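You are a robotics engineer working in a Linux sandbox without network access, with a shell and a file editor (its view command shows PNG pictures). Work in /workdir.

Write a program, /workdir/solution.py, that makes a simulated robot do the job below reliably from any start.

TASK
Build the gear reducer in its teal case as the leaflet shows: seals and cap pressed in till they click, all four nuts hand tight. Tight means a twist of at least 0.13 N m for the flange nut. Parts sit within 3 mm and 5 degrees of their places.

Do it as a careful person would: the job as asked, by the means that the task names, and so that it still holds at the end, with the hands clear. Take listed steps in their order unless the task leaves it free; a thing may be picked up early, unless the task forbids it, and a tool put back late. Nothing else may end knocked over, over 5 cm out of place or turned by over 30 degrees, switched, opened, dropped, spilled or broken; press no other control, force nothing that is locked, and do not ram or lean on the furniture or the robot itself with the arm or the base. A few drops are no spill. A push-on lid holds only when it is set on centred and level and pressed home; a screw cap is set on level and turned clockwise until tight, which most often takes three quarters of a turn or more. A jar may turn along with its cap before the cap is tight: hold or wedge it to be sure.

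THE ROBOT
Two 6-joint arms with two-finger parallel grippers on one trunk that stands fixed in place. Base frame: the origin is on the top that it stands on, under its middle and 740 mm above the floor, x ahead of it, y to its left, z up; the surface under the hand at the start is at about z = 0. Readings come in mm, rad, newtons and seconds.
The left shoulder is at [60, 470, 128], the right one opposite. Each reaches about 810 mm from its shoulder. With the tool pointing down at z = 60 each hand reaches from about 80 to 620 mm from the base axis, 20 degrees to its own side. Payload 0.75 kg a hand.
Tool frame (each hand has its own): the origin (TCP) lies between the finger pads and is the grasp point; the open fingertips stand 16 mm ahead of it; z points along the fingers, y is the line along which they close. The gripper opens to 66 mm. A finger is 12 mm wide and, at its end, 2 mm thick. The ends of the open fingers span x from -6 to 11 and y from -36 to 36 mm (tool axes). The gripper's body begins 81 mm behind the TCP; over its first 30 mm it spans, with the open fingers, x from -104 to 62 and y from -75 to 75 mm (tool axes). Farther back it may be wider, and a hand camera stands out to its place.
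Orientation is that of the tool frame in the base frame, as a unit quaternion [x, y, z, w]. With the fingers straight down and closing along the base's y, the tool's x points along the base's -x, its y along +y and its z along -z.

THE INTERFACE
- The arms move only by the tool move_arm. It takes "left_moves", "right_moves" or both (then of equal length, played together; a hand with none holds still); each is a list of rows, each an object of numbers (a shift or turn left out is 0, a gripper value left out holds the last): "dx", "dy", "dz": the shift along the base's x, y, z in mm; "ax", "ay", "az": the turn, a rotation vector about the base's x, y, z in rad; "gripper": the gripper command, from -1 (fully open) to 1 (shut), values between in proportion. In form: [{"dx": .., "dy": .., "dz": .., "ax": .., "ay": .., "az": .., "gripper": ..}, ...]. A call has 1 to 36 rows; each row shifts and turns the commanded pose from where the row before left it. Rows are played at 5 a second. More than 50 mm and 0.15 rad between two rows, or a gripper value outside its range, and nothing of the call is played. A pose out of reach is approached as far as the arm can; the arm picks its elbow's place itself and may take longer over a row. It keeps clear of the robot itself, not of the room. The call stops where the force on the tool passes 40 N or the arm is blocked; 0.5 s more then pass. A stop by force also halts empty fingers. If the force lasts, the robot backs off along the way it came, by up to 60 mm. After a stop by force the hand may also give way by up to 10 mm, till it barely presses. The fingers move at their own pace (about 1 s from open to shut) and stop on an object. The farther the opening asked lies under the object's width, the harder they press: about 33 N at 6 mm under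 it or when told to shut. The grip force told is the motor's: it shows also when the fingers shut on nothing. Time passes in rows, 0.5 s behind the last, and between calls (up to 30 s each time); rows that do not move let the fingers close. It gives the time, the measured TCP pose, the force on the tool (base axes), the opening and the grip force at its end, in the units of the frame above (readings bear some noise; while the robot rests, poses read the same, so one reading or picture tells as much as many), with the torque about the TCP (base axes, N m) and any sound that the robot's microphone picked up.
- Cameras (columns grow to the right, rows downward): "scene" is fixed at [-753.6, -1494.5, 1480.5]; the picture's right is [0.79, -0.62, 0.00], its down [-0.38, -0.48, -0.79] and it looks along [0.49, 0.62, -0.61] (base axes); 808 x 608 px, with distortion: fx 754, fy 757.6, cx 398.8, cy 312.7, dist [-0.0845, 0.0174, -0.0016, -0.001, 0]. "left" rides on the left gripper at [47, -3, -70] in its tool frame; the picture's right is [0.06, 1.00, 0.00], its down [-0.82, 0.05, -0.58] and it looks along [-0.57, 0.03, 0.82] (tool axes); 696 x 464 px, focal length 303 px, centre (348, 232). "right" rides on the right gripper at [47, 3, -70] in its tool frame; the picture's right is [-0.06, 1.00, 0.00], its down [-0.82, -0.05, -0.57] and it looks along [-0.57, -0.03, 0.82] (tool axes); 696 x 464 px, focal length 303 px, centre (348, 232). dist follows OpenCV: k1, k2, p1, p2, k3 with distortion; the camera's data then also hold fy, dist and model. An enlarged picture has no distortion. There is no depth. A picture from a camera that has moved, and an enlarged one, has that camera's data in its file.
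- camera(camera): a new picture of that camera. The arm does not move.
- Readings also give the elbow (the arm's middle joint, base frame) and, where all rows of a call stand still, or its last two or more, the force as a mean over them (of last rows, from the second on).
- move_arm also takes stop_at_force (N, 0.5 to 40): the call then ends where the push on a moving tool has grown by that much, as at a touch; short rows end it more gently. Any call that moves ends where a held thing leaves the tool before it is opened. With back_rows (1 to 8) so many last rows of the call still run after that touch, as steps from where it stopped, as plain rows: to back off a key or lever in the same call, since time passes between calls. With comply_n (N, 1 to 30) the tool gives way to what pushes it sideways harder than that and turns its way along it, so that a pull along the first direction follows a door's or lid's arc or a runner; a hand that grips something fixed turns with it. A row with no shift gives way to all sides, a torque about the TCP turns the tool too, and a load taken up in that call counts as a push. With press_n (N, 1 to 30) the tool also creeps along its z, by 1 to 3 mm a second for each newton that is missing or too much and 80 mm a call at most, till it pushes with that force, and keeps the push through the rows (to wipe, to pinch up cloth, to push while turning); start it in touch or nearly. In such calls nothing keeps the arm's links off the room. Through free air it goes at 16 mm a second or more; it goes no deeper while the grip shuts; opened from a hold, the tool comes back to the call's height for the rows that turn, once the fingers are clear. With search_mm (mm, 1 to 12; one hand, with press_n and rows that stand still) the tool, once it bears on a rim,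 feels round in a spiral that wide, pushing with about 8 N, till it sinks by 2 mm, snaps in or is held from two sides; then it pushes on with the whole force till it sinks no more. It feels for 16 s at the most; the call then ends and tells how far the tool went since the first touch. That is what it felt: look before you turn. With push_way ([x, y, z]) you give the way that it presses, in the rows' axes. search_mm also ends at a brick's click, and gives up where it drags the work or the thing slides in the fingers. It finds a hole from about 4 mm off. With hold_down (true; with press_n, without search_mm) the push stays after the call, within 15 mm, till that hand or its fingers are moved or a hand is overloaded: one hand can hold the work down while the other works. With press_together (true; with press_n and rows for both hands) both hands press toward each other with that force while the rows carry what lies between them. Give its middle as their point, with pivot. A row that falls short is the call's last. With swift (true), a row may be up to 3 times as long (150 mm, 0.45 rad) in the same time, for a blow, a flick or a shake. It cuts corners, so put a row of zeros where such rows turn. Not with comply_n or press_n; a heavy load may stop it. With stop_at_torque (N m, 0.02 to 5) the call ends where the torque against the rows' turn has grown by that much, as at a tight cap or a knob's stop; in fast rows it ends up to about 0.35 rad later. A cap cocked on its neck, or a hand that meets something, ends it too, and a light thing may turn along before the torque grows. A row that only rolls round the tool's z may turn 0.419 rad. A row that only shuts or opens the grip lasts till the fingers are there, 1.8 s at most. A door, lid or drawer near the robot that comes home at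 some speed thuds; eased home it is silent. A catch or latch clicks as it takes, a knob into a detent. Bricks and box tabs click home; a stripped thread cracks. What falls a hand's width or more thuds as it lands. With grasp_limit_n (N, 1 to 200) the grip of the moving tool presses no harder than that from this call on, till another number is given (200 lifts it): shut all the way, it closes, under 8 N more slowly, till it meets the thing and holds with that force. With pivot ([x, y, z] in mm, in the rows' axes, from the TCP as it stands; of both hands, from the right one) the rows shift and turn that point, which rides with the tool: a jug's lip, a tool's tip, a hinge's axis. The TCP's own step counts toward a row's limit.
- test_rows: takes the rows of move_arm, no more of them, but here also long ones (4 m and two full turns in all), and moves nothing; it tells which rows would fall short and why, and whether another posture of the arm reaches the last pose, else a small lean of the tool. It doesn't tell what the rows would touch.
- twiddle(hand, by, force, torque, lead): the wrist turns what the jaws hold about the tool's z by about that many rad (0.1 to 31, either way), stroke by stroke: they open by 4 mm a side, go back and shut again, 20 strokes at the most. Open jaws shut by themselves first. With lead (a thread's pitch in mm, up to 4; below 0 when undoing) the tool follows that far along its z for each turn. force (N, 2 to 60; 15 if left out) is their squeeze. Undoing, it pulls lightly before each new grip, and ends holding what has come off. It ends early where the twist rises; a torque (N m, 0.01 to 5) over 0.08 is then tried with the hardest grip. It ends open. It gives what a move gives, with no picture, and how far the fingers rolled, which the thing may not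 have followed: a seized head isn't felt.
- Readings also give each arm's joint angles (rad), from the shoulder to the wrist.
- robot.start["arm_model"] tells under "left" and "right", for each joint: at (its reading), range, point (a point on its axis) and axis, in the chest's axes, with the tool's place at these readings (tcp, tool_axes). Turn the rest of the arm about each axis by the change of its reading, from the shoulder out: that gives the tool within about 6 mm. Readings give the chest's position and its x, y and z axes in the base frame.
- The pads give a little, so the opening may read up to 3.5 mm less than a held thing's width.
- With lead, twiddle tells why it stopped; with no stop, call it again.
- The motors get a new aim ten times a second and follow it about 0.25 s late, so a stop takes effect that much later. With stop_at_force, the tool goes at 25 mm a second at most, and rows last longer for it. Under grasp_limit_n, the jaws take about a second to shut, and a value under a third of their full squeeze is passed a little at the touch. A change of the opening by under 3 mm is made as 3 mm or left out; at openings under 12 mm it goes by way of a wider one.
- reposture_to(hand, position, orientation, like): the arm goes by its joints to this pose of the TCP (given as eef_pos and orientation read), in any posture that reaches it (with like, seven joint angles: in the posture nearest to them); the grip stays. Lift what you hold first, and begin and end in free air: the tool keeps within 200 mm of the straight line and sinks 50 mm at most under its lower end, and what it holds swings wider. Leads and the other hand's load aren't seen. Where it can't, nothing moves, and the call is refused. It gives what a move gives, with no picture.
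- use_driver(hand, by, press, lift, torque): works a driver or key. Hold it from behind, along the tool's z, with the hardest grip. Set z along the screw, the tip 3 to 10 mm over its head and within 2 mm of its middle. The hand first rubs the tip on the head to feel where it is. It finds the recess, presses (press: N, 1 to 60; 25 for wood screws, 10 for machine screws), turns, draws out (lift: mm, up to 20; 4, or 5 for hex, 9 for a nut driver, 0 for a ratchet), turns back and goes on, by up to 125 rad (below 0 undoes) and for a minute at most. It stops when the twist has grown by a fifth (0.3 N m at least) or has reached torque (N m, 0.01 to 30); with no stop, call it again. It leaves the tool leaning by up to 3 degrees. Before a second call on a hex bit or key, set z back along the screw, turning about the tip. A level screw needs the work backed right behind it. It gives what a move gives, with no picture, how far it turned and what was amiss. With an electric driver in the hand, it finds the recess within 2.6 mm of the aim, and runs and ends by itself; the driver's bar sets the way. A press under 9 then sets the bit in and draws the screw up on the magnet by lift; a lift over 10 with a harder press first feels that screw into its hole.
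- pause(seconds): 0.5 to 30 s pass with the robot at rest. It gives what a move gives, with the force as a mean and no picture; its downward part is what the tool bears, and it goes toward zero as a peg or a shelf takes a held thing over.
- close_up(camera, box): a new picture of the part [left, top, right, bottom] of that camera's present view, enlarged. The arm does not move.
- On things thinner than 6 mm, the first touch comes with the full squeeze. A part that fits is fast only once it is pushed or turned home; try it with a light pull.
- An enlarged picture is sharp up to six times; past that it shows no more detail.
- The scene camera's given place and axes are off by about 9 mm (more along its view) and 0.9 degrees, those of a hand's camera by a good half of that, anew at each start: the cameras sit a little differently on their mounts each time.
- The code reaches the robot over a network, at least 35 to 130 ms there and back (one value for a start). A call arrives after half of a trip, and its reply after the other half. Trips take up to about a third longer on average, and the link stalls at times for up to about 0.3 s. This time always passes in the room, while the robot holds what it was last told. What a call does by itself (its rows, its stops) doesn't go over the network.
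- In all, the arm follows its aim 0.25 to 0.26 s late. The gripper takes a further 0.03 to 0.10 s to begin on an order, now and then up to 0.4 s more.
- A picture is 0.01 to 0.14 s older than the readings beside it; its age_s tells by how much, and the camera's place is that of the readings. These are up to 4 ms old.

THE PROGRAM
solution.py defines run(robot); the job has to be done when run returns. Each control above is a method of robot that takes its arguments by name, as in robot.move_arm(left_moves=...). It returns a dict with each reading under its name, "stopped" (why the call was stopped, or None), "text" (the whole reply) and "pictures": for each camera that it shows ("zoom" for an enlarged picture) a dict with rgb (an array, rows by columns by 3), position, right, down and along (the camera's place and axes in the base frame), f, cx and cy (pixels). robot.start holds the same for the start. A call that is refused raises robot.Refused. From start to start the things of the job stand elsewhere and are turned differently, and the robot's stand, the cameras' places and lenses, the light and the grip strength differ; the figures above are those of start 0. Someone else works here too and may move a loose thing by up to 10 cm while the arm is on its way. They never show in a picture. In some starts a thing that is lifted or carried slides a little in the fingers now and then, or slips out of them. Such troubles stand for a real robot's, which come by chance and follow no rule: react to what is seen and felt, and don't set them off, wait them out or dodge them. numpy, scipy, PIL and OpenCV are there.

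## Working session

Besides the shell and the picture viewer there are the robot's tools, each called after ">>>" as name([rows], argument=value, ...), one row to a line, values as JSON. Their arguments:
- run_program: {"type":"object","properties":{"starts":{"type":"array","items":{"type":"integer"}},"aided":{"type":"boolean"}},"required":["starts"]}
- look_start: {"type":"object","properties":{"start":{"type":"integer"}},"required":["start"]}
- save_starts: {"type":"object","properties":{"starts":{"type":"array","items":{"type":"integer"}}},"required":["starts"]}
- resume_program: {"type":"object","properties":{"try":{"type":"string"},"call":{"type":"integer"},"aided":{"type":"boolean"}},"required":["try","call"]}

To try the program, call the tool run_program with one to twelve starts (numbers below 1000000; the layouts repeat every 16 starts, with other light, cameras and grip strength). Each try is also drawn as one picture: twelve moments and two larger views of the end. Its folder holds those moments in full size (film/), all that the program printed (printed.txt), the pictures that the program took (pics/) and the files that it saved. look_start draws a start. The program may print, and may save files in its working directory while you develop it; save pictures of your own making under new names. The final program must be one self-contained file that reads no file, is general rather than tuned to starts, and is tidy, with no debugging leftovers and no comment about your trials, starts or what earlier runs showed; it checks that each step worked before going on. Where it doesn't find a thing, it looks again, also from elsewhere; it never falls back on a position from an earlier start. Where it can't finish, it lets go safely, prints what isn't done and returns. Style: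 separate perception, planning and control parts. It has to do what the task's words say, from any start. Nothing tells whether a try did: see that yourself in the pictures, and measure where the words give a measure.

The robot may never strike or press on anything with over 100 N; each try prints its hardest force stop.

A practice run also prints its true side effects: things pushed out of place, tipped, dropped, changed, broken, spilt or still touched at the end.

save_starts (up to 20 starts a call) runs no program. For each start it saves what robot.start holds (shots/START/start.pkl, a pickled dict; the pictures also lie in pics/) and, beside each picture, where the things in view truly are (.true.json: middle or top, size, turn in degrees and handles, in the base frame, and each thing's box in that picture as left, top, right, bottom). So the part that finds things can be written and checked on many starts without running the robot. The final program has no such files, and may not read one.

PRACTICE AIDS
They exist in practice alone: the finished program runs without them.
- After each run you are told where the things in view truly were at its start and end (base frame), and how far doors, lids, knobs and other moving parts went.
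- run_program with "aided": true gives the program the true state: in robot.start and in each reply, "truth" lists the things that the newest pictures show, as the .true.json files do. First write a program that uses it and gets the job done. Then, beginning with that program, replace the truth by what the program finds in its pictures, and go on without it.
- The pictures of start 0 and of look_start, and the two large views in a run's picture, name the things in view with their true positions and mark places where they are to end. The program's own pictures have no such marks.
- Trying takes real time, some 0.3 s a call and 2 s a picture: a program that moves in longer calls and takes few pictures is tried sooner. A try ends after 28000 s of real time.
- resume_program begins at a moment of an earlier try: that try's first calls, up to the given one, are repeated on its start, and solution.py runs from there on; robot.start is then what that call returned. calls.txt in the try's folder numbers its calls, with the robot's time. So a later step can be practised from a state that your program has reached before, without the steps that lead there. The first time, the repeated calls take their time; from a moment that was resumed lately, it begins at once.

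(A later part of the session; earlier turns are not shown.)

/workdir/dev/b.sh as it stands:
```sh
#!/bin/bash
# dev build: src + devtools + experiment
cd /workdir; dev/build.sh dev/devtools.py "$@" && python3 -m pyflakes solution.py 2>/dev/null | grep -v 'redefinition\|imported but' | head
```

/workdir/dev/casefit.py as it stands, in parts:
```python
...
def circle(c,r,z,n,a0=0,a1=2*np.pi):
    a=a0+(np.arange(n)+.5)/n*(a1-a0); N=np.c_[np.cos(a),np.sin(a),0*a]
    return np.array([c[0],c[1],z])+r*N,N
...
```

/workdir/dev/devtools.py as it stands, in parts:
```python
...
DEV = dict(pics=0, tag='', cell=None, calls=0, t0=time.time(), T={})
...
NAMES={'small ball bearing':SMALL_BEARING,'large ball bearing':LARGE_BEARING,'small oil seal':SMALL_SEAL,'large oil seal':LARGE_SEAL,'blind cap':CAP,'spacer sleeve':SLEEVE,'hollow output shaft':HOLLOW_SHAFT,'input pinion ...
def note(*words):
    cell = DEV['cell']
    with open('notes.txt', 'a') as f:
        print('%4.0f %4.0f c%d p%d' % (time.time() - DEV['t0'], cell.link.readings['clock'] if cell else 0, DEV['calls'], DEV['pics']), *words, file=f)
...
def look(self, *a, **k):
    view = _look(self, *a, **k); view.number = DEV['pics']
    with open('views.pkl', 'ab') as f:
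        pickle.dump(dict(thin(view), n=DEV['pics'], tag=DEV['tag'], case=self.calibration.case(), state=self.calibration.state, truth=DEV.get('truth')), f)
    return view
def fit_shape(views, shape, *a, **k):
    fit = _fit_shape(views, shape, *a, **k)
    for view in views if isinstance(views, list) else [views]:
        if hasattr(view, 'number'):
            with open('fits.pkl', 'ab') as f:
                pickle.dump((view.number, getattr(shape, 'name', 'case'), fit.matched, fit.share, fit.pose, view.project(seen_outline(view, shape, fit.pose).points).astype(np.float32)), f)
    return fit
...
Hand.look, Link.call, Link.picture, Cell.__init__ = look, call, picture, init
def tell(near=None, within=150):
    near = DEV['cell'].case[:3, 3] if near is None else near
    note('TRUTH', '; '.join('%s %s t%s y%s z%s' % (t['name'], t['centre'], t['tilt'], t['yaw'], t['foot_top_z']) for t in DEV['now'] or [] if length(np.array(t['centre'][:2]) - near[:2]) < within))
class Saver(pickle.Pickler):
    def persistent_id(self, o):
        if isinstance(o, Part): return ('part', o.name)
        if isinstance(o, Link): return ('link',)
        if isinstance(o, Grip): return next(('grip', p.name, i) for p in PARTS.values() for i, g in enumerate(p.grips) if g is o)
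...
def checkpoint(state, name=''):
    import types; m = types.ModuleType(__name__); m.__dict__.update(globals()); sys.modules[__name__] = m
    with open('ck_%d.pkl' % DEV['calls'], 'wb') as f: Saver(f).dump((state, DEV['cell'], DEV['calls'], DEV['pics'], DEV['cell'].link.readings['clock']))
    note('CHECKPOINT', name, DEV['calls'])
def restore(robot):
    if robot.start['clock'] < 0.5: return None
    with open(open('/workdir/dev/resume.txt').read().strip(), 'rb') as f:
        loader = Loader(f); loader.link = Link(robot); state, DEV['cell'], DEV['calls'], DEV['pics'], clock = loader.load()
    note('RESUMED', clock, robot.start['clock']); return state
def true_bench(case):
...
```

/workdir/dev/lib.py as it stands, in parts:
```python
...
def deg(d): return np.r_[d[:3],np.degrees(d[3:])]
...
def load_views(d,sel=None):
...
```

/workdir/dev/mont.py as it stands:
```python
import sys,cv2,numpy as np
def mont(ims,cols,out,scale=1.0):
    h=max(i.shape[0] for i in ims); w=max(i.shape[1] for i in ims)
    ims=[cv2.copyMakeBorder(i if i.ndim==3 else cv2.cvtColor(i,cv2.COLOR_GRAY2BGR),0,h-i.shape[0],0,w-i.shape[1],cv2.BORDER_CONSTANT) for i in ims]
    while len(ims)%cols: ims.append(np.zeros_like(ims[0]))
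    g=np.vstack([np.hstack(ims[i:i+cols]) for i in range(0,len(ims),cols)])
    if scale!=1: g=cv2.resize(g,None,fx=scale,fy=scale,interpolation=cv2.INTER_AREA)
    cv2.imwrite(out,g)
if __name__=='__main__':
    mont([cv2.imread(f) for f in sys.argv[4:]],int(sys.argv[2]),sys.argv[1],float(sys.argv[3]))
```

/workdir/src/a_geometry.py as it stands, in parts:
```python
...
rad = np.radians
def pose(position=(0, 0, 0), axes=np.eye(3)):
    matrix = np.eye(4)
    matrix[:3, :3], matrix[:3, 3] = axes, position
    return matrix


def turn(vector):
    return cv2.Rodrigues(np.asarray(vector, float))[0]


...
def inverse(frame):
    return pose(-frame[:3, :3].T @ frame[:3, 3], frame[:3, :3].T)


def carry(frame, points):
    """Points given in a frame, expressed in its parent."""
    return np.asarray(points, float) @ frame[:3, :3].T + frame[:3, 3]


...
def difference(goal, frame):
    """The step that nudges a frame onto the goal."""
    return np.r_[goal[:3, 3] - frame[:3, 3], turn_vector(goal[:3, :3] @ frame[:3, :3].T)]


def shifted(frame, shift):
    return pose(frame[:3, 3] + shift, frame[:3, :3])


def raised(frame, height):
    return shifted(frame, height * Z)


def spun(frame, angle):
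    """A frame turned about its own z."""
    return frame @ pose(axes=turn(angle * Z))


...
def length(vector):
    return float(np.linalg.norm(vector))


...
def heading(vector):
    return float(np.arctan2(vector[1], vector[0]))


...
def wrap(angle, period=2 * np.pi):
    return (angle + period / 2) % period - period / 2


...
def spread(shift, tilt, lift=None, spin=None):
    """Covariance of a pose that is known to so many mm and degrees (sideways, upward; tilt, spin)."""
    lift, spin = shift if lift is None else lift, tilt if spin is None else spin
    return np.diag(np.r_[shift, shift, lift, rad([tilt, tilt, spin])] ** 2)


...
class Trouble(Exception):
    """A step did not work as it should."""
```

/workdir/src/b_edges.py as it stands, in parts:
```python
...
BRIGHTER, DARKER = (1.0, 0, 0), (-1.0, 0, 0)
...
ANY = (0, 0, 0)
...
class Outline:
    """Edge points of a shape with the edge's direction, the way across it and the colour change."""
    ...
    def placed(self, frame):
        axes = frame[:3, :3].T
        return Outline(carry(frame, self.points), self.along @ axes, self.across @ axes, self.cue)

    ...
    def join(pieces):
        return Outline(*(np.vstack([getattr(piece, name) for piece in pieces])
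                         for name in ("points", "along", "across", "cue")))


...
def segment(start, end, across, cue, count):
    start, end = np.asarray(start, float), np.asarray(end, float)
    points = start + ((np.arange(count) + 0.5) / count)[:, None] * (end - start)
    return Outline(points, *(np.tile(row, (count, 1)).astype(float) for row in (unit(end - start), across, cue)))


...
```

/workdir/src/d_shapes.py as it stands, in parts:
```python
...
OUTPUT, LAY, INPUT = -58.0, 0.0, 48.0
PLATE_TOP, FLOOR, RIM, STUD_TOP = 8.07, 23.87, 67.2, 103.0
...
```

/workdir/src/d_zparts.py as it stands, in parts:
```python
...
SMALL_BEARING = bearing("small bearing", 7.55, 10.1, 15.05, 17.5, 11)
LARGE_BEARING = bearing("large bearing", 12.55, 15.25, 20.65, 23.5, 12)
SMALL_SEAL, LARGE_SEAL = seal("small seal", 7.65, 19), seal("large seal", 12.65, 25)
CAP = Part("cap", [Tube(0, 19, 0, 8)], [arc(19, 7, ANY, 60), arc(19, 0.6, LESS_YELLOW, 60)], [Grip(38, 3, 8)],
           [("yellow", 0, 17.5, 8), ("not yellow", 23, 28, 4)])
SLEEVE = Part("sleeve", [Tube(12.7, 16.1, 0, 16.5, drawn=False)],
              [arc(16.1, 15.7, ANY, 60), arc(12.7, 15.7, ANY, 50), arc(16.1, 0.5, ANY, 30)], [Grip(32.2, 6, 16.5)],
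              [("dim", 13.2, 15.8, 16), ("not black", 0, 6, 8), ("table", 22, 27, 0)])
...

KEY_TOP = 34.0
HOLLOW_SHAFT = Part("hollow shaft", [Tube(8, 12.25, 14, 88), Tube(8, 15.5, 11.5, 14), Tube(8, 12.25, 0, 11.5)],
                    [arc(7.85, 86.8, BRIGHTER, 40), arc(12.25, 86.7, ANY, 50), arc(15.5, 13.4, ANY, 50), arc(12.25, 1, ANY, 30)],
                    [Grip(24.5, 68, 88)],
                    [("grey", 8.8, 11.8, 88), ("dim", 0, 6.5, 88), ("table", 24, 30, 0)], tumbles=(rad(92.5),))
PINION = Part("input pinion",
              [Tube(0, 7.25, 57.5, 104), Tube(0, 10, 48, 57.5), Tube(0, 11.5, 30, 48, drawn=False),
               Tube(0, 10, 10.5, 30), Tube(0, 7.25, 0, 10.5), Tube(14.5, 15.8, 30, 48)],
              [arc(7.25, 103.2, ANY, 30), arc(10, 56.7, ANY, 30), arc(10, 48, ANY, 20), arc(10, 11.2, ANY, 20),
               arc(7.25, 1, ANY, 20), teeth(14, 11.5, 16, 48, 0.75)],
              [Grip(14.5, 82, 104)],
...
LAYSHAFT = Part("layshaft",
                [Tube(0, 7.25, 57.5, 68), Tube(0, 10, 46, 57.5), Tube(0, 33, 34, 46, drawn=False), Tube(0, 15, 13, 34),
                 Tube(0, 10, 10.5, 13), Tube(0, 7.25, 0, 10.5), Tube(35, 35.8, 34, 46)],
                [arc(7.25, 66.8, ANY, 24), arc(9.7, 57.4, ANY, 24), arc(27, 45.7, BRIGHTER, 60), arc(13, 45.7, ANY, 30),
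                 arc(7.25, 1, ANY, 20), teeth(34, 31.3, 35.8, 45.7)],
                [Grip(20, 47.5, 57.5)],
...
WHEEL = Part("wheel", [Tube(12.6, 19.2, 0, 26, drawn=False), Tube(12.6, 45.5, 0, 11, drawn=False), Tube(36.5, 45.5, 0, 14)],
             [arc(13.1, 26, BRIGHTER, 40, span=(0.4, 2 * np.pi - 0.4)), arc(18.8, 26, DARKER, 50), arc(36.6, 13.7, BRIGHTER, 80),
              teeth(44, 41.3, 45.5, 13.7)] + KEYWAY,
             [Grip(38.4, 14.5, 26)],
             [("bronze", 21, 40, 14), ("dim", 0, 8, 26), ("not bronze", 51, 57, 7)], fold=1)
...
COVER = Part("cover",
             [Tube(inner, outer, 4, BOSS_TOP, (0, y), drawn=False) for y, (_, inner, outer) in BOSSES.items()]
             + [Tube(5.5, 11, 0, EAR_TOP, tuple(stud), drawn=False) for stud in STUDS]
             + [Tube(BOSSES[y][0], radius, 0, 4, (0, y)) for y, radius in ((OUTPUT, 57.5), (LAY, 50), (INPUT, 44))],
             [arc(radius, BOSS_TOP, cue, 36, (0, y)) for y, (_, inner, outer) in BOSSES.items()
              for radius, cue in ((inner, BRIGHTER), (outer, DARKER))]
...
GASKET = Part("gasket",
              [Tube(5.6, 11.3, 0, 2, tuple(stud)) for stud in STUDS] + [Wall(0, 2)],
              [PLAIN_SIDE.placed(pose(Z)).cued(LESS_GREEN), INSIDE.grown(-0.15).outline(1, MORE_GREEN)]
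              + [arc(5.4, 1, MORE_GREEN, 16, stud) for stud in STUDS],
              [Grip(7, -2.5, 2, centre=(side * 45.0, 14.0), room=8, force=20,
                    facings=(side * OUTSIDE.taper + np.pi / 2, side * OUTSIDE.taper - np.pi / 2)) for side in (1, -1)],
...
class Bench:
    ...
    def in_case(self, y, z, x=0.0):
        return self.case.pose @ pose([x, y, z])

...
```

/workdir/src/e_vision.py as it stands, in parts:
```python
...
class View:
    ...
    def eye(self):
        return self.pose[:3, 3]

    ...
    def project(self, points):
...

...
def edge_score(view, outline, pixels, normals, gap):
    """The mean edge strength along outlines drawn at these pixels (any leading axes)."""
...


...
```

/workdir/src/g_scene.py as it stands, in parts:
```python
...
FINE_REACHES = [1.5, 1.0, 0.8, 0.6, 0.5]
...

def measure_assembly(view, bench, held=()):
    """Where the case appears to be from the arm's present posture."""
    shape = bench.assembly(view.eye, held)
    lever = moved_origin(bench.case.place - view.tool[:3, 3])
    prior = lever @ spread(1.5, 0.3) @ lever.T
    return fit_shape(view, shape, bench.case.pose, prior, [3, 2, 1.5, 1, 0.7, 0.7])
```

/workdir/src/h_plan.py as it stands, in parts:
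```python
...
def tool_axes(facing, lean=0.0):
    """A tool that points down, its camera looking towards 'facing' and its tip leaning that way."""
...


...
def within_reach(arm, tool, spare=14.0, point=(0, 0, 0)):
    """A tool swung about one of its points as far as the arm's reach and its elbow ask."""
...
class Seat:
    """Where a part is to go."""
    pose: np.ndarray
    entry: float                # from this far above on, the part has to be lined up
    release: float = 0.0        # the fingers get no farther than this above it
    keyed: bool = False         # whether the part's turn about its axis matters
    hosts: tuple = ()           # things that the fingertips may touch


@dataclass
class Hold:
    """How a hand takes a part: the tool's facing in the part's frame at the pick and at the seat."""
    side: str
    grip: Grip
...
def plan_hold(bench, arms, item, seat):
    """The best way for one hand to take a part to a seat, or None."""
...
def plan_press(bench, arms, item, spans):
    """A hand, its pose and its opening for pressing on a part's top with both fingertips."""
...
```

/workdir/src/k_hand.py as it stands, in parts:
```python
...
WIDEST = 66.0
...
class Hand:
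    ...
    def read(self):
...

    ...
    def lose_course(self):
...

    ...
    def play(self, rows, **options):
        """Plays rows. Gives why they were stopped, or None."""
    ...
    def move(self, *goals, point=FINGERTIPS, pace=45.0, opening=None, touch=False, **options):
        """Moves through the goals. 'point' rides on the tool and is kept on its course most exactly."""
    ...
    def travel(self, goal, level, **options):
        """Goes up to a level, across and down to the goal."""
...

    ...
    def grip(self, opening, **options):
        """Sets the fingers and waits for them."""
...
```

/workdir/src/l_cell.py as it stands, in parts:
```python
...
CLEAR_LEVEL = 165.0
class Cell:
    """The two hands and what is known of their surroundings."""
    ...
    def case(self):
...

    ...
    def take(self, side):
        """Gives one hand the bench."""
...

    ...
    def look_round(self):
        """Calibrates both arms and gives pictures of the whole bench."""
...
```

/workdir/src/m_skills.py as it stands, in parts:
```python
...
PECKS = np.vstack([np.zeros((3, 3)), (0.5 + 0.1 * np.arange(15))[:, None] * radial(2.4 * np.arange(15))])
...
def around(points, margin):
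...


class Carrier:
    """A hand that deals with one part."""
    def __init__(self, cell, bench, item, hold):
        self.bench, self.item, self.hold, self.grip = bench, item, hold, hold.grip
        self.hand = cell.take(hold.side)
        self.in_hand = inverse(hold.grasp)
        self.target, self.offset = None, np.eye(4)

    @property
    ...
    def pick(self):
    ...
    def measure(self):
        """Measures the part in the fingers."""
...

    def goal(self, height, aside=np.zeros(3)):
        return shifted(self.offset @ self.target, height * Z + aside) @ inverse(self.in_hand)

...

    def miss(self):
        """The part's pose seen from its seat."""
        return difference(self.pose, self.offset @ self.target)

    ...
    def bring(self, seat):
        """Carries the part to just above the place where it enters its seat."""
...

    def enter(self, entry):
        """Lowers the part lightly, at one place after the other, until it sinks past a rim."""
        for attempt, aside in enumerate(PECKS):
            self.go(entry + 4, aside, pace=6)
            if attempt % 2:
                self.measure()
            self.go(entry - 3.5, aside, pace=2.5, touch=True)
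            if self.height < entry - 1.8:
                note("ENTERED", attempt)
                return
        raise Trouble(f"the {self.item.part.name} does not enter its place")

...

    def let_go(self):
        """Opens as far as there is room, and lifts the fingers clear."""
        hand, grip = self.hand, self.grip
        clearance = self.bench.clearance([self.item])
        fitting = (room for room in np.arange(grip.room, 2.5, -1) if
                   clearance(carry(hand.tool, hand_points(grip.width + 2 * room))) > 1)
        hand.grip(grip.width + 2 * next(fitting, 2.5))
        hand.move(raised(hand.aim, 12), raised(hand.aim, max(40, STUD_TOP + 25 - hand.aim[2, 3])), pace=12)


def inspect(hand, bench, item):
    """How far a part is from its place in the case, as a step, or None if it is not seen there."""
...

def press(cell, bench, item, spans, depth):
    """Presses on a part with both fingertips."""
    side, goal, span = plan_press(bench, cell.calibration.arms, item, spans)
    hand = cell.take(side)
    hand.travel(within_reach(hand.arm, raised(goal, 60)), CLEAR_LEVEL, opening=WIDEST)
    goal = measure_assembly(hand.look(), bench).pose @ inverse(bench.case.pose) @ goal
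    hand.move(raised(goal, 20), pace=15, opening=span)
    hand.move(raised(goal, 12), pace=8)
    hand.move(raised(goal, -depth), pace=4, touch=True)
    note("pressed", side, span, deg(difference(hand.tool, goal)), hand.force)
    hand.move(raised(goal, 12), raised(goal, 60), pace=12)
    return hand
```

View /workdir/pics/a.png

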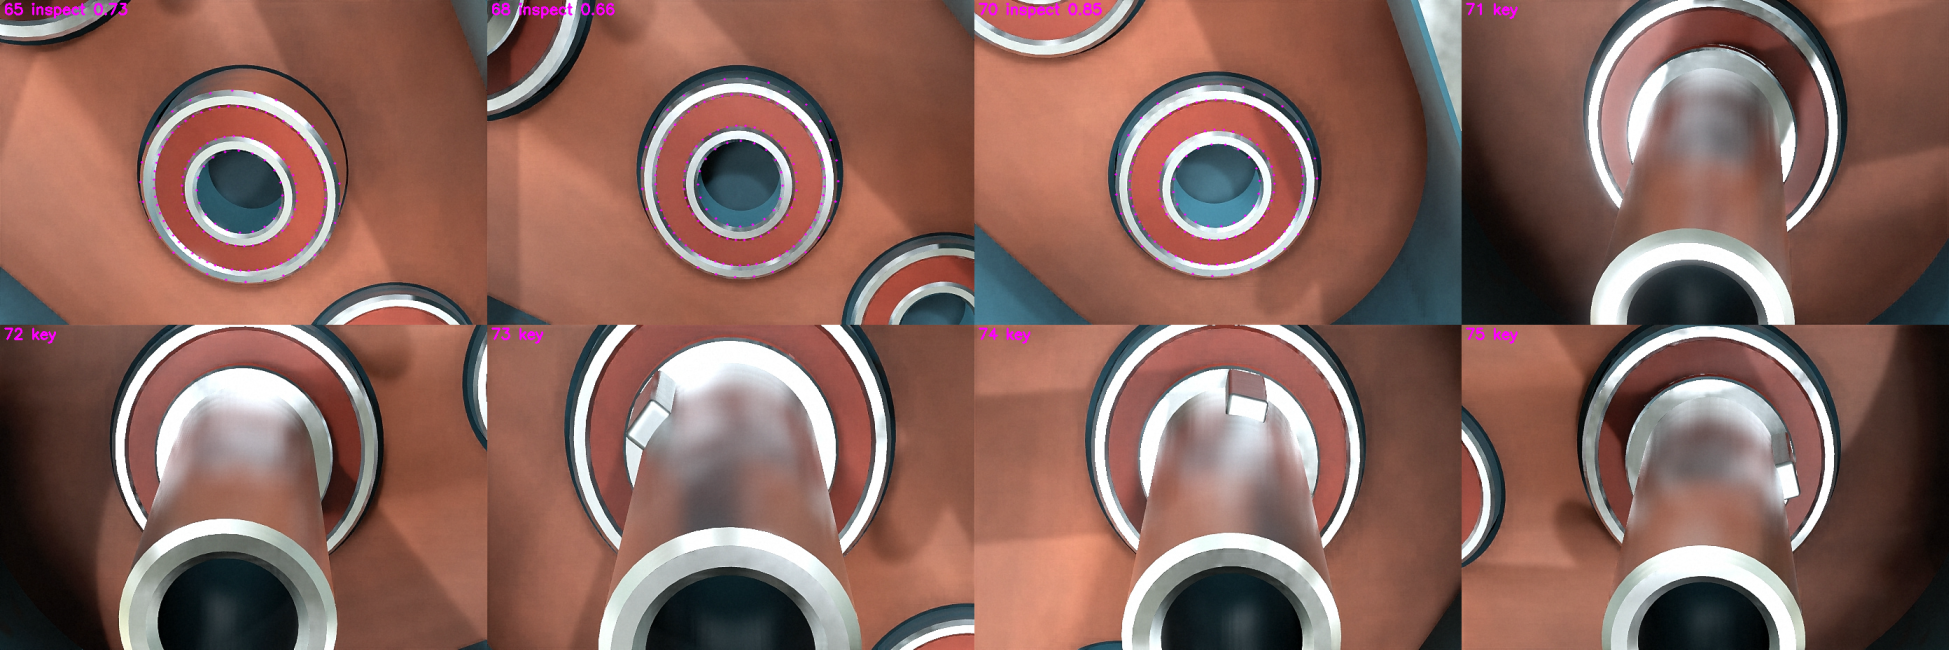

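```bash
cd /workdir; cat > dev/t_key.py <<'E'
exec(open('/workdir/dev/lib.py').read())
V=load_views('019_start2',lambda e:e['tag']=='key'); ims=[]
for v in V[2:]:
    F=v.e['case']@pose([0,OUTPUT,17.5]); F=pose(F[:3,3],turn(rad(-80)*Z))
    f=fit_shape(v,HOLLOW_SHAFT,F,spread(1.5,0.5,1,0.01),FINE_REACHES); print(f.share,deg(difference(f.pose,F))); F=f.pose
    im=cv2.resize(v.rgb[...,::-1],None,fx=3,fy=3,interpolation=cv2.INTER_CUBIC)
    for top,col in ((34,(0,0,255)),(38,(0,255,0))):
        for x in (12,15.25):
            for y in (-3,3):
                for z in (14,top):
                    u=v.project(carry(F,[x,y,z])); cv2.circle(im,tuple(((u+.5)*3).astype(int)),3,col,-1)
    u=((v.project(carry(F,[14,0,26]))+.5)*3).astype(int); ims.append(im[u[1]-300:u[1]+300,u[0]-250:u[0]+250])
mont(ims,3,'/workdir/pics/a.png',1)
E
rm -f pics/a.png; python3 dev/t_key.py
```

```text
0.852760736196319 [-0.53  0.09  0.37  0.14 -0.2   0.  ]
0.874251497005988 [-1.18  0.18  0.56  0.19  0.02  0.  ]
0.8170731707317073 [-1.47 -0.3   0.59  0.06  0.11  0.  ]
```

View /workdir/pics/a.png

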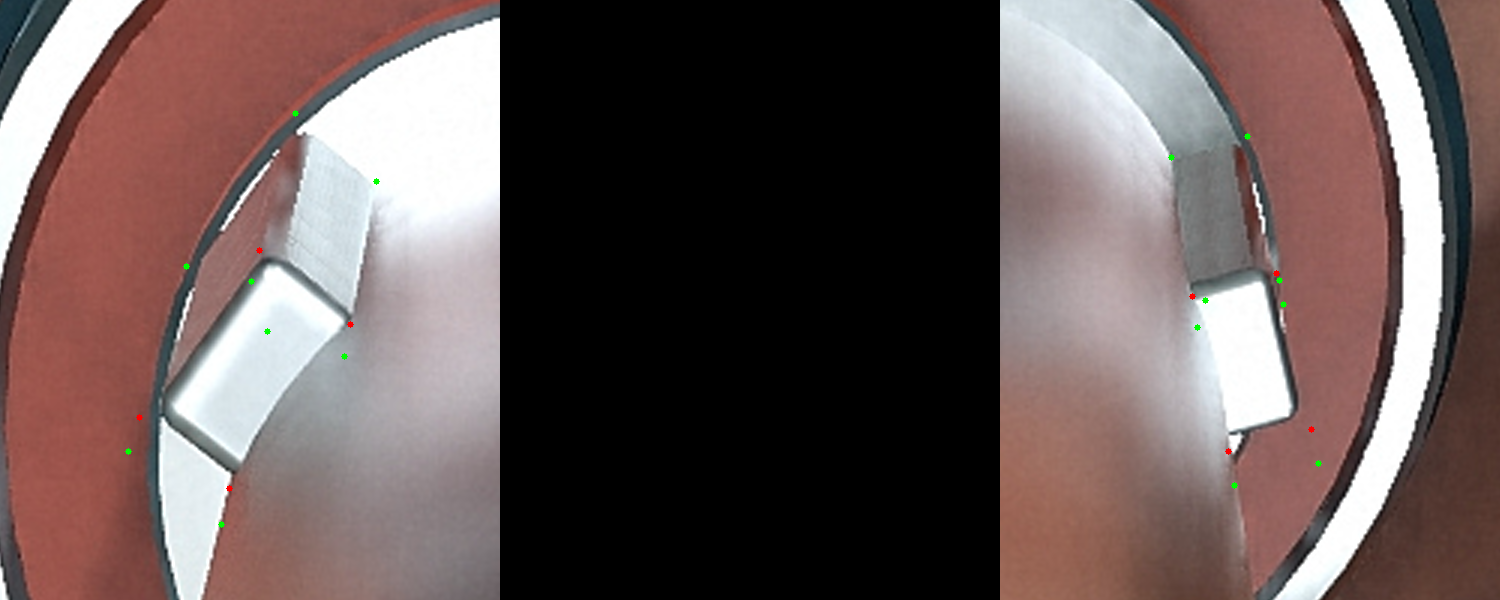

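```bash
cd /workdir; grep TRUTH runs/019_start2/notes.txt | tail -1; python3 - <<'E'
s=open('src/d_zparts.py').read()
s=s.replace('KEY_TOP = 34.0\n','''KEY_TOP = 33.0
KEY = Outline.join([segment([14.5, -2.3, KEY_TOP], [14.5, 2.3, KEY_TOP], X, DARKER, 12)]
                   + [segment([12.6, 2.65 * side, KEY_TOP], [14.2, 2.65 * side, KEY_TOP], side * Y, DARKER, 6) for side in (1, -1)]
                   + [segment([14.6, 2.7 * side, 16], [14.6, 2.7 * side, 30], side * Y, ANY, 6) for side in (1, -1)])
''')
open('src/d_zparts.py','w').write(s)

s=open('src/g_scene.py').read()
s=s.replace('def measure_assembly','''def measure_key(view, shaft):
    """How clearly the hollow shaft's key shows, and the shaft's pose with its x through the key."""
    frame = fit_shape(view, HOLLOW_SHAFT, shaft, spread(1.5, 0.5, 1, 0.01), FINE_REACHES).pose
    towards = heading(carry(inverse(frame), view.eye))
    angles = towards + rad(np.arange(-75, 76, 1.0))
    outlines = [KEY.placed(spun(frame, angle)) for angle in angles]
    pixels, normals = (np.array(column) for column in zip(*map(view.normals, outlines)))
    scores = edge_score(view, KEY, pixels, normals, 2.0)
    return scores.max(), spun(shaft, angles[scores.argmax()])


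def measure_assembly''')
open('src/g_scene.py','w').write(s)

s=open('src/h_plan.py').read()
s=s.replace('''    entry: float                # from this far above on, the part has to be lined up
''','''    rims: tuple                 # the heights above it at which the part may catch on its way down
''').replace('''    hosts: tuple = ()           # things that the fingertips may touch
''','''    hosts: tuple = ()           # things that the fingertips may touch
    twists: tuple = (0.0,)      # turns to try where it catches

    @property
    def entry(self):
        return self.rims[0]
''')
open('src/h_plan.py','w').write(s)

s=open('src/m_skills.py').read()
s=s.replace('''        self.target, self.offset = None, np.eye(4)
''','''        self.target, self.offset, self.aside = None, np.eye(4), np.zeros(3)
''')
a=s.index('    def goal(self, height'); b=s.index('    def miss(self)')
s=s[:a]+'''    def goal(self, height):
        return shifted(self.offset @ self.target, height * Z + self.aside) @ inverse(self.in_hand)

    def go(self, height, **options):
        """Moves the part to a height above its seat."""
        stopped = self.hand.move(self.goal(height), point=self.in_hand[:3, 3], **options)
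        note("   go %.1f" % height, self.aside[:2], deg(self.miss()), self.hand.force)
        return stopped

'''+s[b:]
a=s.index('    def enter(self'); b=s.index('    def let_go')
s=s[:a]+'''    def pass_rim(self, rim, twists, free):
        """Lowers the part lightly, at one place after the other, until it sinks past a rim."""
        target, aside = self.target, self.aside
        for attempt, peck in enumerate(PECKS):
            self.target, self.aside = spun(target, twists[attempt % len(twists)]), aside + peck
            if attempt or self.height > rim + 6:
                self.go(rim + 4, pace=5, touch=not free)
            if attempt % 2:
                self.measure()
            self.go(rim - 3.5, pace=2.5, touch=True)
            if self.height < rim - 1.6:
                note("ENTERED", rim, attempt)
                return
        raise Trouble(f"the {self.item.part.name} does not enter its place")

    def insert(self, seat):
        for index, rim in enumerate(seat.rims):
            self.pass_rim(rim, seat.twists, index == 0)
        if self.height > seat.release + 1:
            self.go(seat.release, pace=4, touch=True)

'''+s[b:]
a=s.index('def press(')
s=s[:a]+'''def press(cell, bench, item, spans, force):
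    """Presses on a part with both fingertips."""
    side, goal, span = plan_press(bench, cell.calibration.arms, item, spans)
    hand = cell.take(side)
    hand.travel(within_reach(hand.arm, raised(goal, 60)), CLEAR_LEVEL, opening=WIDEST)
    goal = measure_assembly(hand.look(), bench).pose @ inverse(bench.case.pose) @ goal
    hand.move(raised(goal, 22), pace=15, opening=span)
    hand.move(raised(goal, 14), pace=8)
    hand.move(raised(goal, -2), pace=4, touch=True)
    note("touched", side, span, deg(difference(hand.tool, goal)), hand.force)
    if force:
        hand.play([{"dz": 0.0}] * 12, press_n=force, push_way=[0, 0, -1])
        note("pressed", deg(difference(hand.tool, goal)), hand.force)
        hand.play([{"dz": 6.0}] * 6)
        note("backed", deg(difference(hand.tool, goal)), hand.force)
        hand.lose_course()
    hand.move(raised(goal, 25), raised(goal, 60), pace=12)
    return hand


def find_key(cell, shaft):
    """Looks round the hollow shaft for its key, and turns the shaft's frame to it."""
    hand = cell.take("right")

    def look_from(direction):
        hand.travel(within_reach(hand.arm, pose(shaft.place + (shaft.part.height + 35) * Z, tool_axes(direction + np.pi))), 0, opening=WIDEST)
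        return measure_key(hand.look(around(carry(shaft.pose, [10 * Z, 75 * Z]), 22)), shaft.pose)

    inward = heading(hand.arm.shoulder - shaft.place)
    sightings = [look_from(inward + swing) for swing in (-2.1, 0, 2.1)]
    note("key", [(round(s, 3), round(np.degrees(heading(f[:3, 0])))) for s, f in sightings])
    _, frame = max(sightings, key=lambda sighting: sighting[0])
    score, shaft.pose = look_from(inward + np.clip(wrap(heading(frame[:3, 0]) - inward), -2.7, 2.7))
    note("KEY", score, np.degrees(heading(shaft.pose[:3, 0])) + 90)
'''
open('src/m_skills.py','w').write(s)
E
cat > dev/exp1.py <<'E'

def best_item(cell, bench, part, seat):
    plans=[(plan_hold(bench, cell.calibration.arms, i, seat), i) for i in bench.loose if i.part is part]
    hold,item=max(plans,key=lambda p:p[0].merit if p[0] else -99)
    note('PLAN',part.name,item.place,hold.side,hold.grip.aside,np.degrees([hold.lean,hold.taken,hold.set_down]),hold.merit)
    return item,hold
def simple(cell,bench,part,seat,spans=(),force=0):
    DEV['tag']=part.name
    item,hold=best_item(cell,bench,part,seat)
    c=Carrier(cell,bench,item,hold); c.pick(); c.bring(seat); h=c.hand
    c.insert(seat); c.measure(); note('miss',deg(c.miss()))
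    c.let_go()
    bench.loose.remove(item); item.pose=c.target; bench.fitted.append(item)
    h.travel(within_reach(h.arm,raised(h.aim,25)),0)
    miss=inspect(h,bench,item); tell(part)
    for k in range(2):
        if spans and (force and not k or miss is None or miss[2]>2 or length(miss[3:5])>rad(4.5)):
            h=press(cell,bench,item,spans,force); miss=inspect(h,bench,item); tell(part)
    return c
def steps(cell,bench):
    B=bench; one=B.fitted_one; gear=tuple(np.array([0,.5,.25,-.25])*2*np.pi/14)
    yield lambda: simple(cell,B,LARGE_BEARING,Seat(B.in_case(OUTPUT,17),(6.9,),3),(36,))
    yield lambda: simple(cell,B,SMALL_BEARING,Seat(B.in_case(LAY,17),(6.9,),3),(24,16))
    yield lambda: simple(cell,B,SMALL_BEARING,Seat(B.in_case(INPUT,17),(6.9,),3),(24,16))
    yield lambda: simple(cell,B,HOLLOW_SHAFT,Seat(B.in_case(OUTPUT,18),(11,),0))
    yield lambda: find_key(cell,one(HOLLOW_SHAFT))
    yield lambda: simple(cell,B,WHEEL,Seat(raised(one(HOLLOW_SHAFT).pose,14),(74,19),0,True,(one(HOLLOW_SHAFT),),tuple(rad([0,0,3,-3,6,-6]))))
    yield lambda: simple(cell,B,SLEEVE,Seat(B.in_case(OUTPUT,58),(48,),2,False,(one(HOLLOW_SHAFT),)))
    yield lambda: simple(cell,B,LAYSHAFT,Seat(B.in_case(LAY,17.5),(15.5,10.5),0,twists=gear))
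    yield lambda: simple(cell,B,PINION,Seat(B.in_case(INPUT,17.5),(16,10.5),0,twists=gear))
    yield lambda: simple(cell,B,GASKET,Seat(B.in_case(0,RIM),(35.8,),4,True))
    yield lambda: simple(cell,B,COVER,Seat(B.in_case(0,RIM+2),(52.3,33.8),0,True,tuple(B.fitted[-3:])))
    yield lambda: simple(cell,B,LARGE_BEARING,Seat(B.in_case(OUTPUT,74.5),(31.5,),13,False,(one(COVER),)),(36,))
    yield lambda: simple(cell,B,SMALL_BEARING,Seat(B.in_case(LAY,75),(17.2,),13,False,(one(COVER),)),(22,))
    yield lambda: simple(cell,B,SMALL_BEARING,Seat(B.in_case(INPUT,75),(46.5,),13,False,(one(COVER),)),(22,))
    yield lambda: simple(cell,B,SMALL_SEAL,Seat(B.in_case(INPUT,86),(35.5,),4,False,(one(COVER),)),(24,),28)
    yield lambda: simple(cell,B,CAP,Seat(B.in_case(LAY,86),(6.2,),4,False,(one(COVER),)),(16,),28)
    yield lambda: simple(cell,B,LARGE_SEAL,Seat(B.in_case(OUTPUT,86),(20,),4,False,(one(COVER),)),(35,),28)
def run(robot):
    state=restore(robot)
    if state is None:
        cell=Cell(robot); DEV['tag']='round'; cell.look_round(); bench=true_bench(cell.case); done=0
        pickle.dump((cell.calibration.state,cell.calibration.covariance,cell.calibration.rough_case),open('cal.pkl','wb'))
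        checkpoint((cell,bench,0),0)
    else: cell,bench,done=state
    for k,step in enumerate(steps(cell,bench)):
        if done<=k<STOP:
            try: step()
            except Exception:
                note('FAILED',traceback.format_exc()); cell.hands['right'].look(); tell(); print('failed at',k); return
            checkpoint((cell,bench,k+1),k+1)
STOP=99
E
python3 - <<'E'
s=open('/workdir/dev/devtools.py').read()
a=s.index('def tell('); b=s.index('class Saver')
s=s[:a]+'''def tell(part=None, within=110):
    near = DEV['cell'].case[:3, 3]
    note('TRUTH', '; '.join('%s %s t%s y%s z%s' % (t['name'], (np.array(t['centre'][:2]) - near[:2]).round(), t['tilt'], t['yaw'], t['foot_top_z']) for t in DEV['now'] or [] if (part is None or NAMES.get(t['name']) is part) and length(np.array(t['centre'][:2]) - near[:2]) < within))
'''+s[b:]
open('/workdir/dev/devtools.py','w').write(s)
E
dev/b.sh dev/exp1.py
```

```text
 275  232 c186 p75 TRUTH small ball bearing [360.0, -12.0, 23.0] t0 y81.0 z[17.0, 28.0]; small ball bearing [360.0, 36.0, 23.0] t0 y93.0 z[17.0, 28.0]; large ball bearing [360.0, -70.0, 23.0] t0 y173.0 z[17.0, 29.0]; hollow output shaft [360.0, -70.0, 62.0] t0 y10.0 z[18.0, 106.0]; spacer sleeve [471.0, 48.0, 8.0] t0 y33.0 z[0.0, 17.0]
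1831 solution.py
```

>>> run_program(starts=[0,7,9], aided=true)

```text
start 0: the program ran to its end; ended at 183 s after 153 calls; force stops 0; side effects: none; picture: runs/020_start0/film.png
truly, at the start (base frame, mm): small ball bearing middle [320.0, -500.0, 6.0], turned 29.0 degrees; small ball bearing middle [129.0, -61.0, 6.0], turned 150.0 degrees; large ball bearing middle [55.0, -235.0, 6.0], turned 141.0 degrees; small ball bearing middle [335.0, -432.0, 6.0], turned 107.0 degrees; small ball bearing middle [477.0, -429.0, 6.0], turned -178.0 degrees; large ball bearing middle [297.0, -250.0, 6.0], turned 170.0 degrees; hollow output shaft middle [386.0, -248.0, 44.0], turned -135.0 degrees; input pinion shaft middle [422.0, -361.0, 52.0], turned 72.0 degrees; layshaft gear middle [606.0, -290.0, 34.0], turned -9.0 degrees; bronze output wheel middle [259.0, 91.0, 13.0], turned 167.0 degrees; spacer sleeve middle [314.0, 197.0, 8.0], turned -45.0 degrees; green gasket middle [305.0, 344.0, 11.0], turned -90.0 degrees; gear case cover middle [475.0, 251.0, 12.0], turned -90.0 degrees; small oil seal middle [233.0, -8.0, 4.0], turned 39.0 degrees; blind cap middle [387.0, -166.0, 4.0], turned -168.0 degrees; large oil seal middle [331.0, -339.0, 4.0], turned -169.0 degrees
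truly, at the end (base frame, mm): small ball bearing middle [320.0, -500.0, 6.0], turned 29.0 degrees; small ball bearing middle [410.0, -12.0, 23.0], turned 70.0 degrees; large ball bearing middle [55.0, -235.0, 6.0], turned 141.0 degrees; small ball bearing middle [410.0, 36.0, 23.0], turned 126.0 degrees; small ball bearing middle [477.0, -429.0, 6.0], turned -178.0 degrees; large ball bearing middle [410.0, -70.0, 23.0], turned 112.0 degrees; hollow output shaft middle [384.0, -246.0, 44.0], turned -137.0 degrees; input pinion shaft middle [422.0, -361.0, 52.0], turned 72.0 degrees; layshaft gear middle [606.0, -290.0, 34.0], turned -9.0 degrees; bronze output wheel middle [259.0, 91.0, 13.0], turned 167.0 degrees; spacer sleeve middle [314.0, 197.0, 8.0], turned -45.0 degrees; green gasket middle [305.0, 344.0, 11.0], turned -90.0 degrees; gear case cover middle [475.0, 251.0, 12.0], turned -90.0 degrees; small oil seal middle [233.0, -8.0, 4.0], turned 39.0 degrees; blind cap middle [387.0, -166.0, 4.0], turned -168.0 degrees; large oil seal middle [331.0, -339.0, 4.0], turned -169.0 degrees
failed at 3

start 7: the program ran to its end; ended at 307 s after 244 calls; force stops 0; side effects: red wheel is still touched; picture: runs/020_start7/film.png
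truly, at the start (base frame, mm): small ball bearing middle [285.0, -423.0, 6.0], turned 26.0 degrees; small ball bearing middle [65.0, -294.0, 6.0], turned -18.0 degrees; large ball bearing middle [339.0, -259.0, 6.0], turned 11.0 degrees; small ball bearing middle [406.0, -204.0, 6.0], turned -97.0 degrees; small ball bearing middle [82.0, -151.0, 6.0], turned 148.0 degrees; large ball bearing middle [232.0, -156.0, 6.0], turned 159.0 degrees; hollow output shaft middle [280.0, -55.0, 44.0], turned 128.0 degrees; input pinion shaft middle [342.0, -349.0, 52.0], turned 108.0 degrees; layshaft gear middle [434.0, -327.0, 34.0], turned -142.0 degrees; bronze output wheel middle [306.0, 166.0, 13.0], turned -85.0 degrees; spacer sleeve middle [519.0, 58.0, 8.0], turned 85.0 degrees; green gasket middle [305.0, 344.0, 11.0], turned -90.0 degrees; gear case cover middle [475.0, 251.0, 12.0], turned -90.0 degrees; small oil seal middle [259.0, -279.0, 4.0], turned -72.0 degrees; blind cap middle [274.0, -349.0, 4.0], turned 28.0 degrees; large oil seal middle [559.0, -457.0, 4.0], turned -83.0 degrees
truly, at the end (base frame, mm): small ball bearing middle [285.0, -423.0, 6.0], turned 26.0 degrees; small ball bearing middle [65.0, -294.0, 6.0], turned -18.0 degrees; large ball bearing middle [410.0, -70.0, 23.0], turned -37.0 degrees; small ball bearing middle [410.0, 36.0, 23.0], turned -96.0 degrees; small ball bearing middle [409.0, -12.0, 27.0], turned 62.0 degrees; large ball bearing middle [232.0, -156.0, 6.0], turned 159.0 degrees; hollow output shaft middle [410.0, -69.0, 62.0], turned 118.0 degrees; input pinion shaft middle [342.0, -349.0, 52.0], turned 108.0 degrees; layshaft gear middle [434.0, -327.0, 34.0], turned -142.0 degrees; bronze output wheel middle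 [409.0, -69.0, 64.0], turned 167.0 degrees; green gasket middle [305.0, 344.0, 11.0], turned -90.0 degrees; gear case cover middle [475.0, 251.0, 12.0], turned -90.0 degrees; small oil seal middle [259.0, -279.0, 4.0], turned -72.0 degrees; blind cap middle [274.0, -349.0, 4.0], turned 28.0 degrees; large oil seal middle [559.0, -457.0, 4.0], turned -83.0 degrees; flange nut middle [149.0, -221.0, 6.0], turned 123.0 degrees
failed at 5

start 9: the program ran to its end; ended at 773 s after 595 calls; force stops 0; side effects: red gasket broken; red seal lay is still touched; picture: runs/020_start9/film.png
truly, at the start (base frame, mm): small ball bearing middle [261.0, -149.0, 6.0], turned -80.0 degrees; small ball bearing middle [242.0, -261.0, 6.0], turned -97.0 degrees; large ball bearing middle [368.0, -389.0, 6.0], turned -123.0 degrees; small ball bearing middle [232.0, -29.0, 6.0], turned -4.0 degrees; small ball bearing middle [586.0, -246.0, 6.0], turned 68.0 degrees; large ball bearing middle [149.0, -312.0, 6.0], turned -144.0 degrees; hollow output shaft middle [188.0, -171.0, 44.0], turned 94.0 degrees; input pinion shaft middle [83.0, -139.0, 52.0], turned 153.0 degrees; layshaft gear middle [574.0, -376.0, 34.0], turned 11.0 degrees; bronze output wheel middle [221.0, 192.0, 13.0], turned -102.0 degrees; spacer sleeve middle [228.0, 101.0, 8.0], turned -2.0 degrees; green gasket middle [255.0, 394.0, 11.0], turned -90.0 degrees; gear case cover middle [425.0, 301.0, 12.0], turned -90.0 degrees; small oil seal middle [100.0, -57.0, 4.0], turned 158.0 degrees; blind cap middle [334.0, -174.0, 4.0], turned -160.0 degrees; large oil seal middle [214.0, -407.0, 4.0], turned 90.0 degrees
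truly, at the end (base frame, mm): small ball bearing middle [360.0, 38.0, 81.0], turned -83.0 degrees; large ball bearing middle [360.0, -20.0, 82.0], turned -81.0 degrees; hollow output shaft middle [360.0, -20.0, 62.0], turned 93.0 degrees; input pinion shaft middle [360.0, 86.0, 70.0], turned -172.0 degrees; layshaft gear middle [360.0, 38.0, 52.0], turned 50.0 degrees; green gasket middle [360.0, 26.0, 69.0], turned -90.0 degrees; gear case cover middle [360.0, 26.0, 81.0], turned -90.0 degrees; small oil seal middle [360.0, 86.0, 91.0], turned -171.0 degrees; blind cap middle [358.0, 41.0, 96.0], turned -152.0 degrees; large oil seal middle [214.0, -407.0, 4.0], turned 90.0 degrees; flange nut middle [198.0, 22.0, 6.0], turned 51.0 degrees; flange nut middle [118.0, -219.0, 6.0], turned -50.0 degrees; flange nut middle [492.0, -54.0, 6.0], turned -176.0 degrees; flange nut middle [118.0, 96.0, 6.0], turned -163.0 degrees; reducer leaflet middle [617.0, 59.0, 133.0], turned -90.0 degrees; torch middle [620.0, 470.0, 22.0], turned -65.0 degrees
failed at 15
```

```bash
cd /workdir; cat > dev/n.sh <<'E'
#!/bin/bash
# n.sh run from_regex [lines] : notes from first match
awk -v p="$2" '$0~p{f=1} f' /workdir/runs/$1/notes.txt | head -${3:-60} | sed 's/  */ /g; s/ from plan.*//; s/^ [0-9]* [0-9]* //' | cut -c1-${4:-170}
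E
chmod +x dev/n.sh; dev/n.sh 020_start0 'PLAN hollow' 14; echo; dev/n.sh 020_start7 'PLAN small' 45 | grep -v 'in hand\|case seen\|sight'; dev/n.sh 020_start7 ' key ' 34
```

```text
c140 p56 PLAN hollow shaft [ 386. -248. 0.] right 0.0 [ 0. 260. 50.] 39.09209392777832
c142 p57 sight hollow shaft 0.75 [-2.91 1.95 0.4 0.03 -0.13 0. ]
c145 p58 sight hollow shaft 0.65 [-0.11 -0.35 0.05 0.02 -0.02 0.01]
c150 p58 at grasp [-0.82 0.44 0.24 0.33 -0.35 -0.14]
c151 p58 gripped 24.0 24.5 [-0.83 0.34 0.04 0.33 -0.35 -0.14]
c152 p58 >> move_arm stopped in row 5 (right hand): the held thing left the tool; the commanded pose is now the measured one stopped in row 5 (right hand): the held thing
c152 p58 FAILED Traceback (most recent call last):
 File "solution.py", line 1827, in run
 try: step()
 ~~~~^^
 File "solution.py", line 1804, in <lambda>
 yield lambda: simple(cell,B,HOLLOW_SHAFT,Seat(B.in_case(OUTPUT,18),(11,),0))
 ~~~~~~^^^^^^^^^^^^^^^^^^^^^^^^^^^^^^^^^^^^^^^^^^^^^^^^^^^^^^^^
 File "solution.py", line 1789, in simple

c84 p36 PLAN small bearing [ 82. -151. 0.] right 0.0 [ 0. 30. 0.] 33.365598496825456
c92 p38 at grasp [-0.62 0.74 -0.72 0.19 0.25 0.04]
c93 p38 gripped 34.0 35.0 [-0.62 0.94 -0.72 0.19 0.25 0.04]
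c99 p41 go 22.9 [0. 0.] [ 0.28 1.46 24.77 0.69 -0.38 -0.36] [1. 1.4 0.9]
c102 p43 go 15.9 [0. 0.] [-3.19 -0.58 12.24 -0.39 0.42 0.06] [-4. -5.4 -1.3]
c103 p43 go 3.4 [0. 0.] [-0.9 -0.54 2.17 -0.39 0.19 0.07] [1.8 3.5 8.5]
c103 p43 ENTERED 6.9 0
c104 p44 miss [-1.85 -0.53 2.07 -0.38 8.6 0.06]
c110 p46 INSPECT small bearing 0.43 64 [ 0.04 -0.01 -0.14 -0.3 2.03 0. ]
c110 p46 TRUTH small ball bearing [ 0. -2.] t15 y62.0 z[15.0, 38.0]
c110 p46 CHECKPOINT 2 110
c110 p46 PLAN small bearing [ 406. -204. 0.] right -11.041424229600446 [ 12. 220. 30.] 19.578397298495723
c118 p48 at grasp [-0.39 0.09 0.05 0.25 -0.36 -0.11]
c119 p48 gripped 12.2 12.917151540799107 [-0.49 -0.01 -0.15 0.25 -0.36 -0.11]
c125 p51 go 22.9 [0. 0.] [-2.75 0.46 15.79 -0.61 0.35 0.12] [-3.5 -5.6 -1.4]
c128 p53 go 15.9 [0. 0.] [ 0.48 0.07 15.88 0.01 -0.17 0.11] [1.4 2.8 0.2]
c129 p53 go 10.9 [0. 0.] [ 0.46 -0.69 9.04 -0.25 -0.12 0.03] [1.8 2.8 0.9]
c130 p53 go 3.4 [0. 0.] [ 0.93 -0.56 4.77 0. -0.18 -0.02] [-1.1 -2.2 0.5]
c130 p53 ENTERED 6.9 0
c131 p53 go 3.0 [0. 0.] [ 0.59 -0.3 4.43 0.1 -0.05 -0.12] [1.4 4.6 3.2]
c132 p54 miss [ 0.49 -0.33 4.98 0.52 -0.54 -0.15]
c138 p56 INSPECT small bearing 0.8 60 [ 0.2 -0.01 -0.6 -0.97 -1.22 0. ]
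c138 p56 TRUTH small ball bearing [ 1. 46.] t0 y-96.0 z[17.0, 28.0]; small ball bearing [ 0. -2.] t15 y62.0 z[15.0, 38.0]
c138 p56 CHECKPOINT 3 138
c138 p56 PLAN hollow shaft [280. -55. 0.] right 0.0 [ 0. 20. 50.] 38.937778425267766
c146 p58 at grasp [-1.18 -1.6 0.28 -0.09 -0.03 0.03]
c147 p58 gripped 24.0 24.5 [-0.99 -1.71 0.06 -0.18 -0.08 0.29]
c175 p70 key [(np.float64(0.285), 30), (np.float64(0.191), 148), (np.float64(0.188), 53)]
c177 p71 KEY 0.19179236652950446 172.86683977200937
c177 p71 CHECKPOINT 5 177
c177 p71 PLAN wheel [306. 166. 0.] left 0.0 [ 30. 190. 190.] 20.54963379819842
c181 p72 sight wheel 0.52 [-2.46 1.37 -1.44 -0.19 0.04 0.47]
c184 p73 sight wheel 0.44 [ 0.28 -0.22 -0.51 -0.03 -0.02 -0.09]
c187 p73 at grasp [ 0.92 -0.21 1.1 -0.23 -0.21 -0.46]
c188 p73 gripped 38.6 38.4 [ 1.71 0.89 0.9 -0.08 -0.3 -0.55]
c190 p74 in hand 0.46 131 [-0.72 -0.19 0.67 -0.02 -1.39 0.19]
c191 p74 >> move_arm None left hand out of reach, approached as far as the arm can: row 21 (row 21: the arm is stretched; short by 4.0 mm and 0.017 rad)
c192 p75 in hand 0.44 123 [ 0.26 0.65 -0.08 0.15 3.12 1.2 ]
c193 p76 case seen 0.58 25 [ 0.76 0.48 -0.14 0.02 -0.03 0.01]
c194 p76 go 90.0 [0. 0.] [-1.08 -0.83 66.29 1.16 1.06 -0.26] [ 11.6 -14.5 -2.8]
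c195 p77 in hand 0.44 111 [ 1.24 -0.31 -1.99 0.48 7.43 -0.67]
c196 p78 case seen 0.37 37 [ 0.52 -0.24 0.48 -0.05 0.01 0.01]
c197 p78 >> move_arm stopped in row 4 (left hand): the arm was blocked; the commanded pose is now the measured one stopped in row 4 (left hand): the arm was blocked; the 
c197 p78 go 83.0 [0. 0.] [ 0.28 2.3 49.21 3.47 1.78 -0.23] [-3.1 3.6 -7.9]
c198 p78 go 70.5 [0. 0.] [ 0.09 0.36 56.66 1.14 0.91 -0.12] [ 4.7 -5.1 -4.4]
c198 p78 ENTERED 74 0
c199 p78 go 23.0 [0. 0.] [-0.85 1.9 18.68 0.39 0.39 0.26] [-0.1 -0.9 -0.7]
c200 p78 go 15.5 [0. 0.] [-0.14 -0.94 18.27 -0.69 0.03 0.03] [-0.1 3.3 8.3]
c201 p78 go 23.0 [0. 0.] [-0.49 -0.17 18.41 0.06 0.45 -0.03] [-2.8 4.1 -1.9]
c202 p79 in hand 0.49 123 [ 0.68 0.4 -0.69 -0.45 0.68 -0.5 ]
c203 p79 go 15.5 [0. 0.] [ 0.8 -0.6 18.51 -0.95 0.1 0.68] [-2.2 4.2 11.9]
c204 p79 go 23.0 [0. 0.] [-0.58 0.73 18.47 0.26 0.02 -0.04] [ 5.6 -5.6 -1.4]
c205 p79 go 15.5 [0. 0.] [-0.3 0.21 18.24 -0.66 -0.59 0.51] [ 3.8 -2.9 -0.1]
c206 p79 go 23.0 [0.5 0. ] [-0.3 1.13 18.42 -0.1 0.23 0.02] [-3. 3.3 -4. ]
c207 p80 in hand 0.5 125 [ 0.41 0.05 -0.19 -0.3 1.4 -0.1 ]
c208 p80 go 15.5 [0.5 0. ] [ 0.65 -0.31 18.49 -0.5 0.36 0.36] [ 0.5 3. 10.6]
c209 p80 go 23.0 [-0.44 0.41] [-0.84 1.17 18.36 0.06 -0.05 -0.01] [ 6.1 -5.9 -1.9]
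c210 p80 go 15.5 [-0.44 0.41] [-0.78 1.14 18.3 -0.46 -0.46 0.4 ] [ 5.1 -4.2 -2.3]
c211 p80 go 23.0 [ 0.06 -0.7 ] [-0.17 1.16 18.51 0.18 0.54 0.25] [-2.8 3.5 -2.4]
c212 p81 in hand 0.51 128 [ 0.27 -0.01 -0.04 -0.06 0.56 -0.05]
c213 p81 go 15.5 [ 0.06 -0.7 ] [ 0.65 -0.29 18.24 -0.63 0.55 0.32] [-0.3 2.7 10.7]
```

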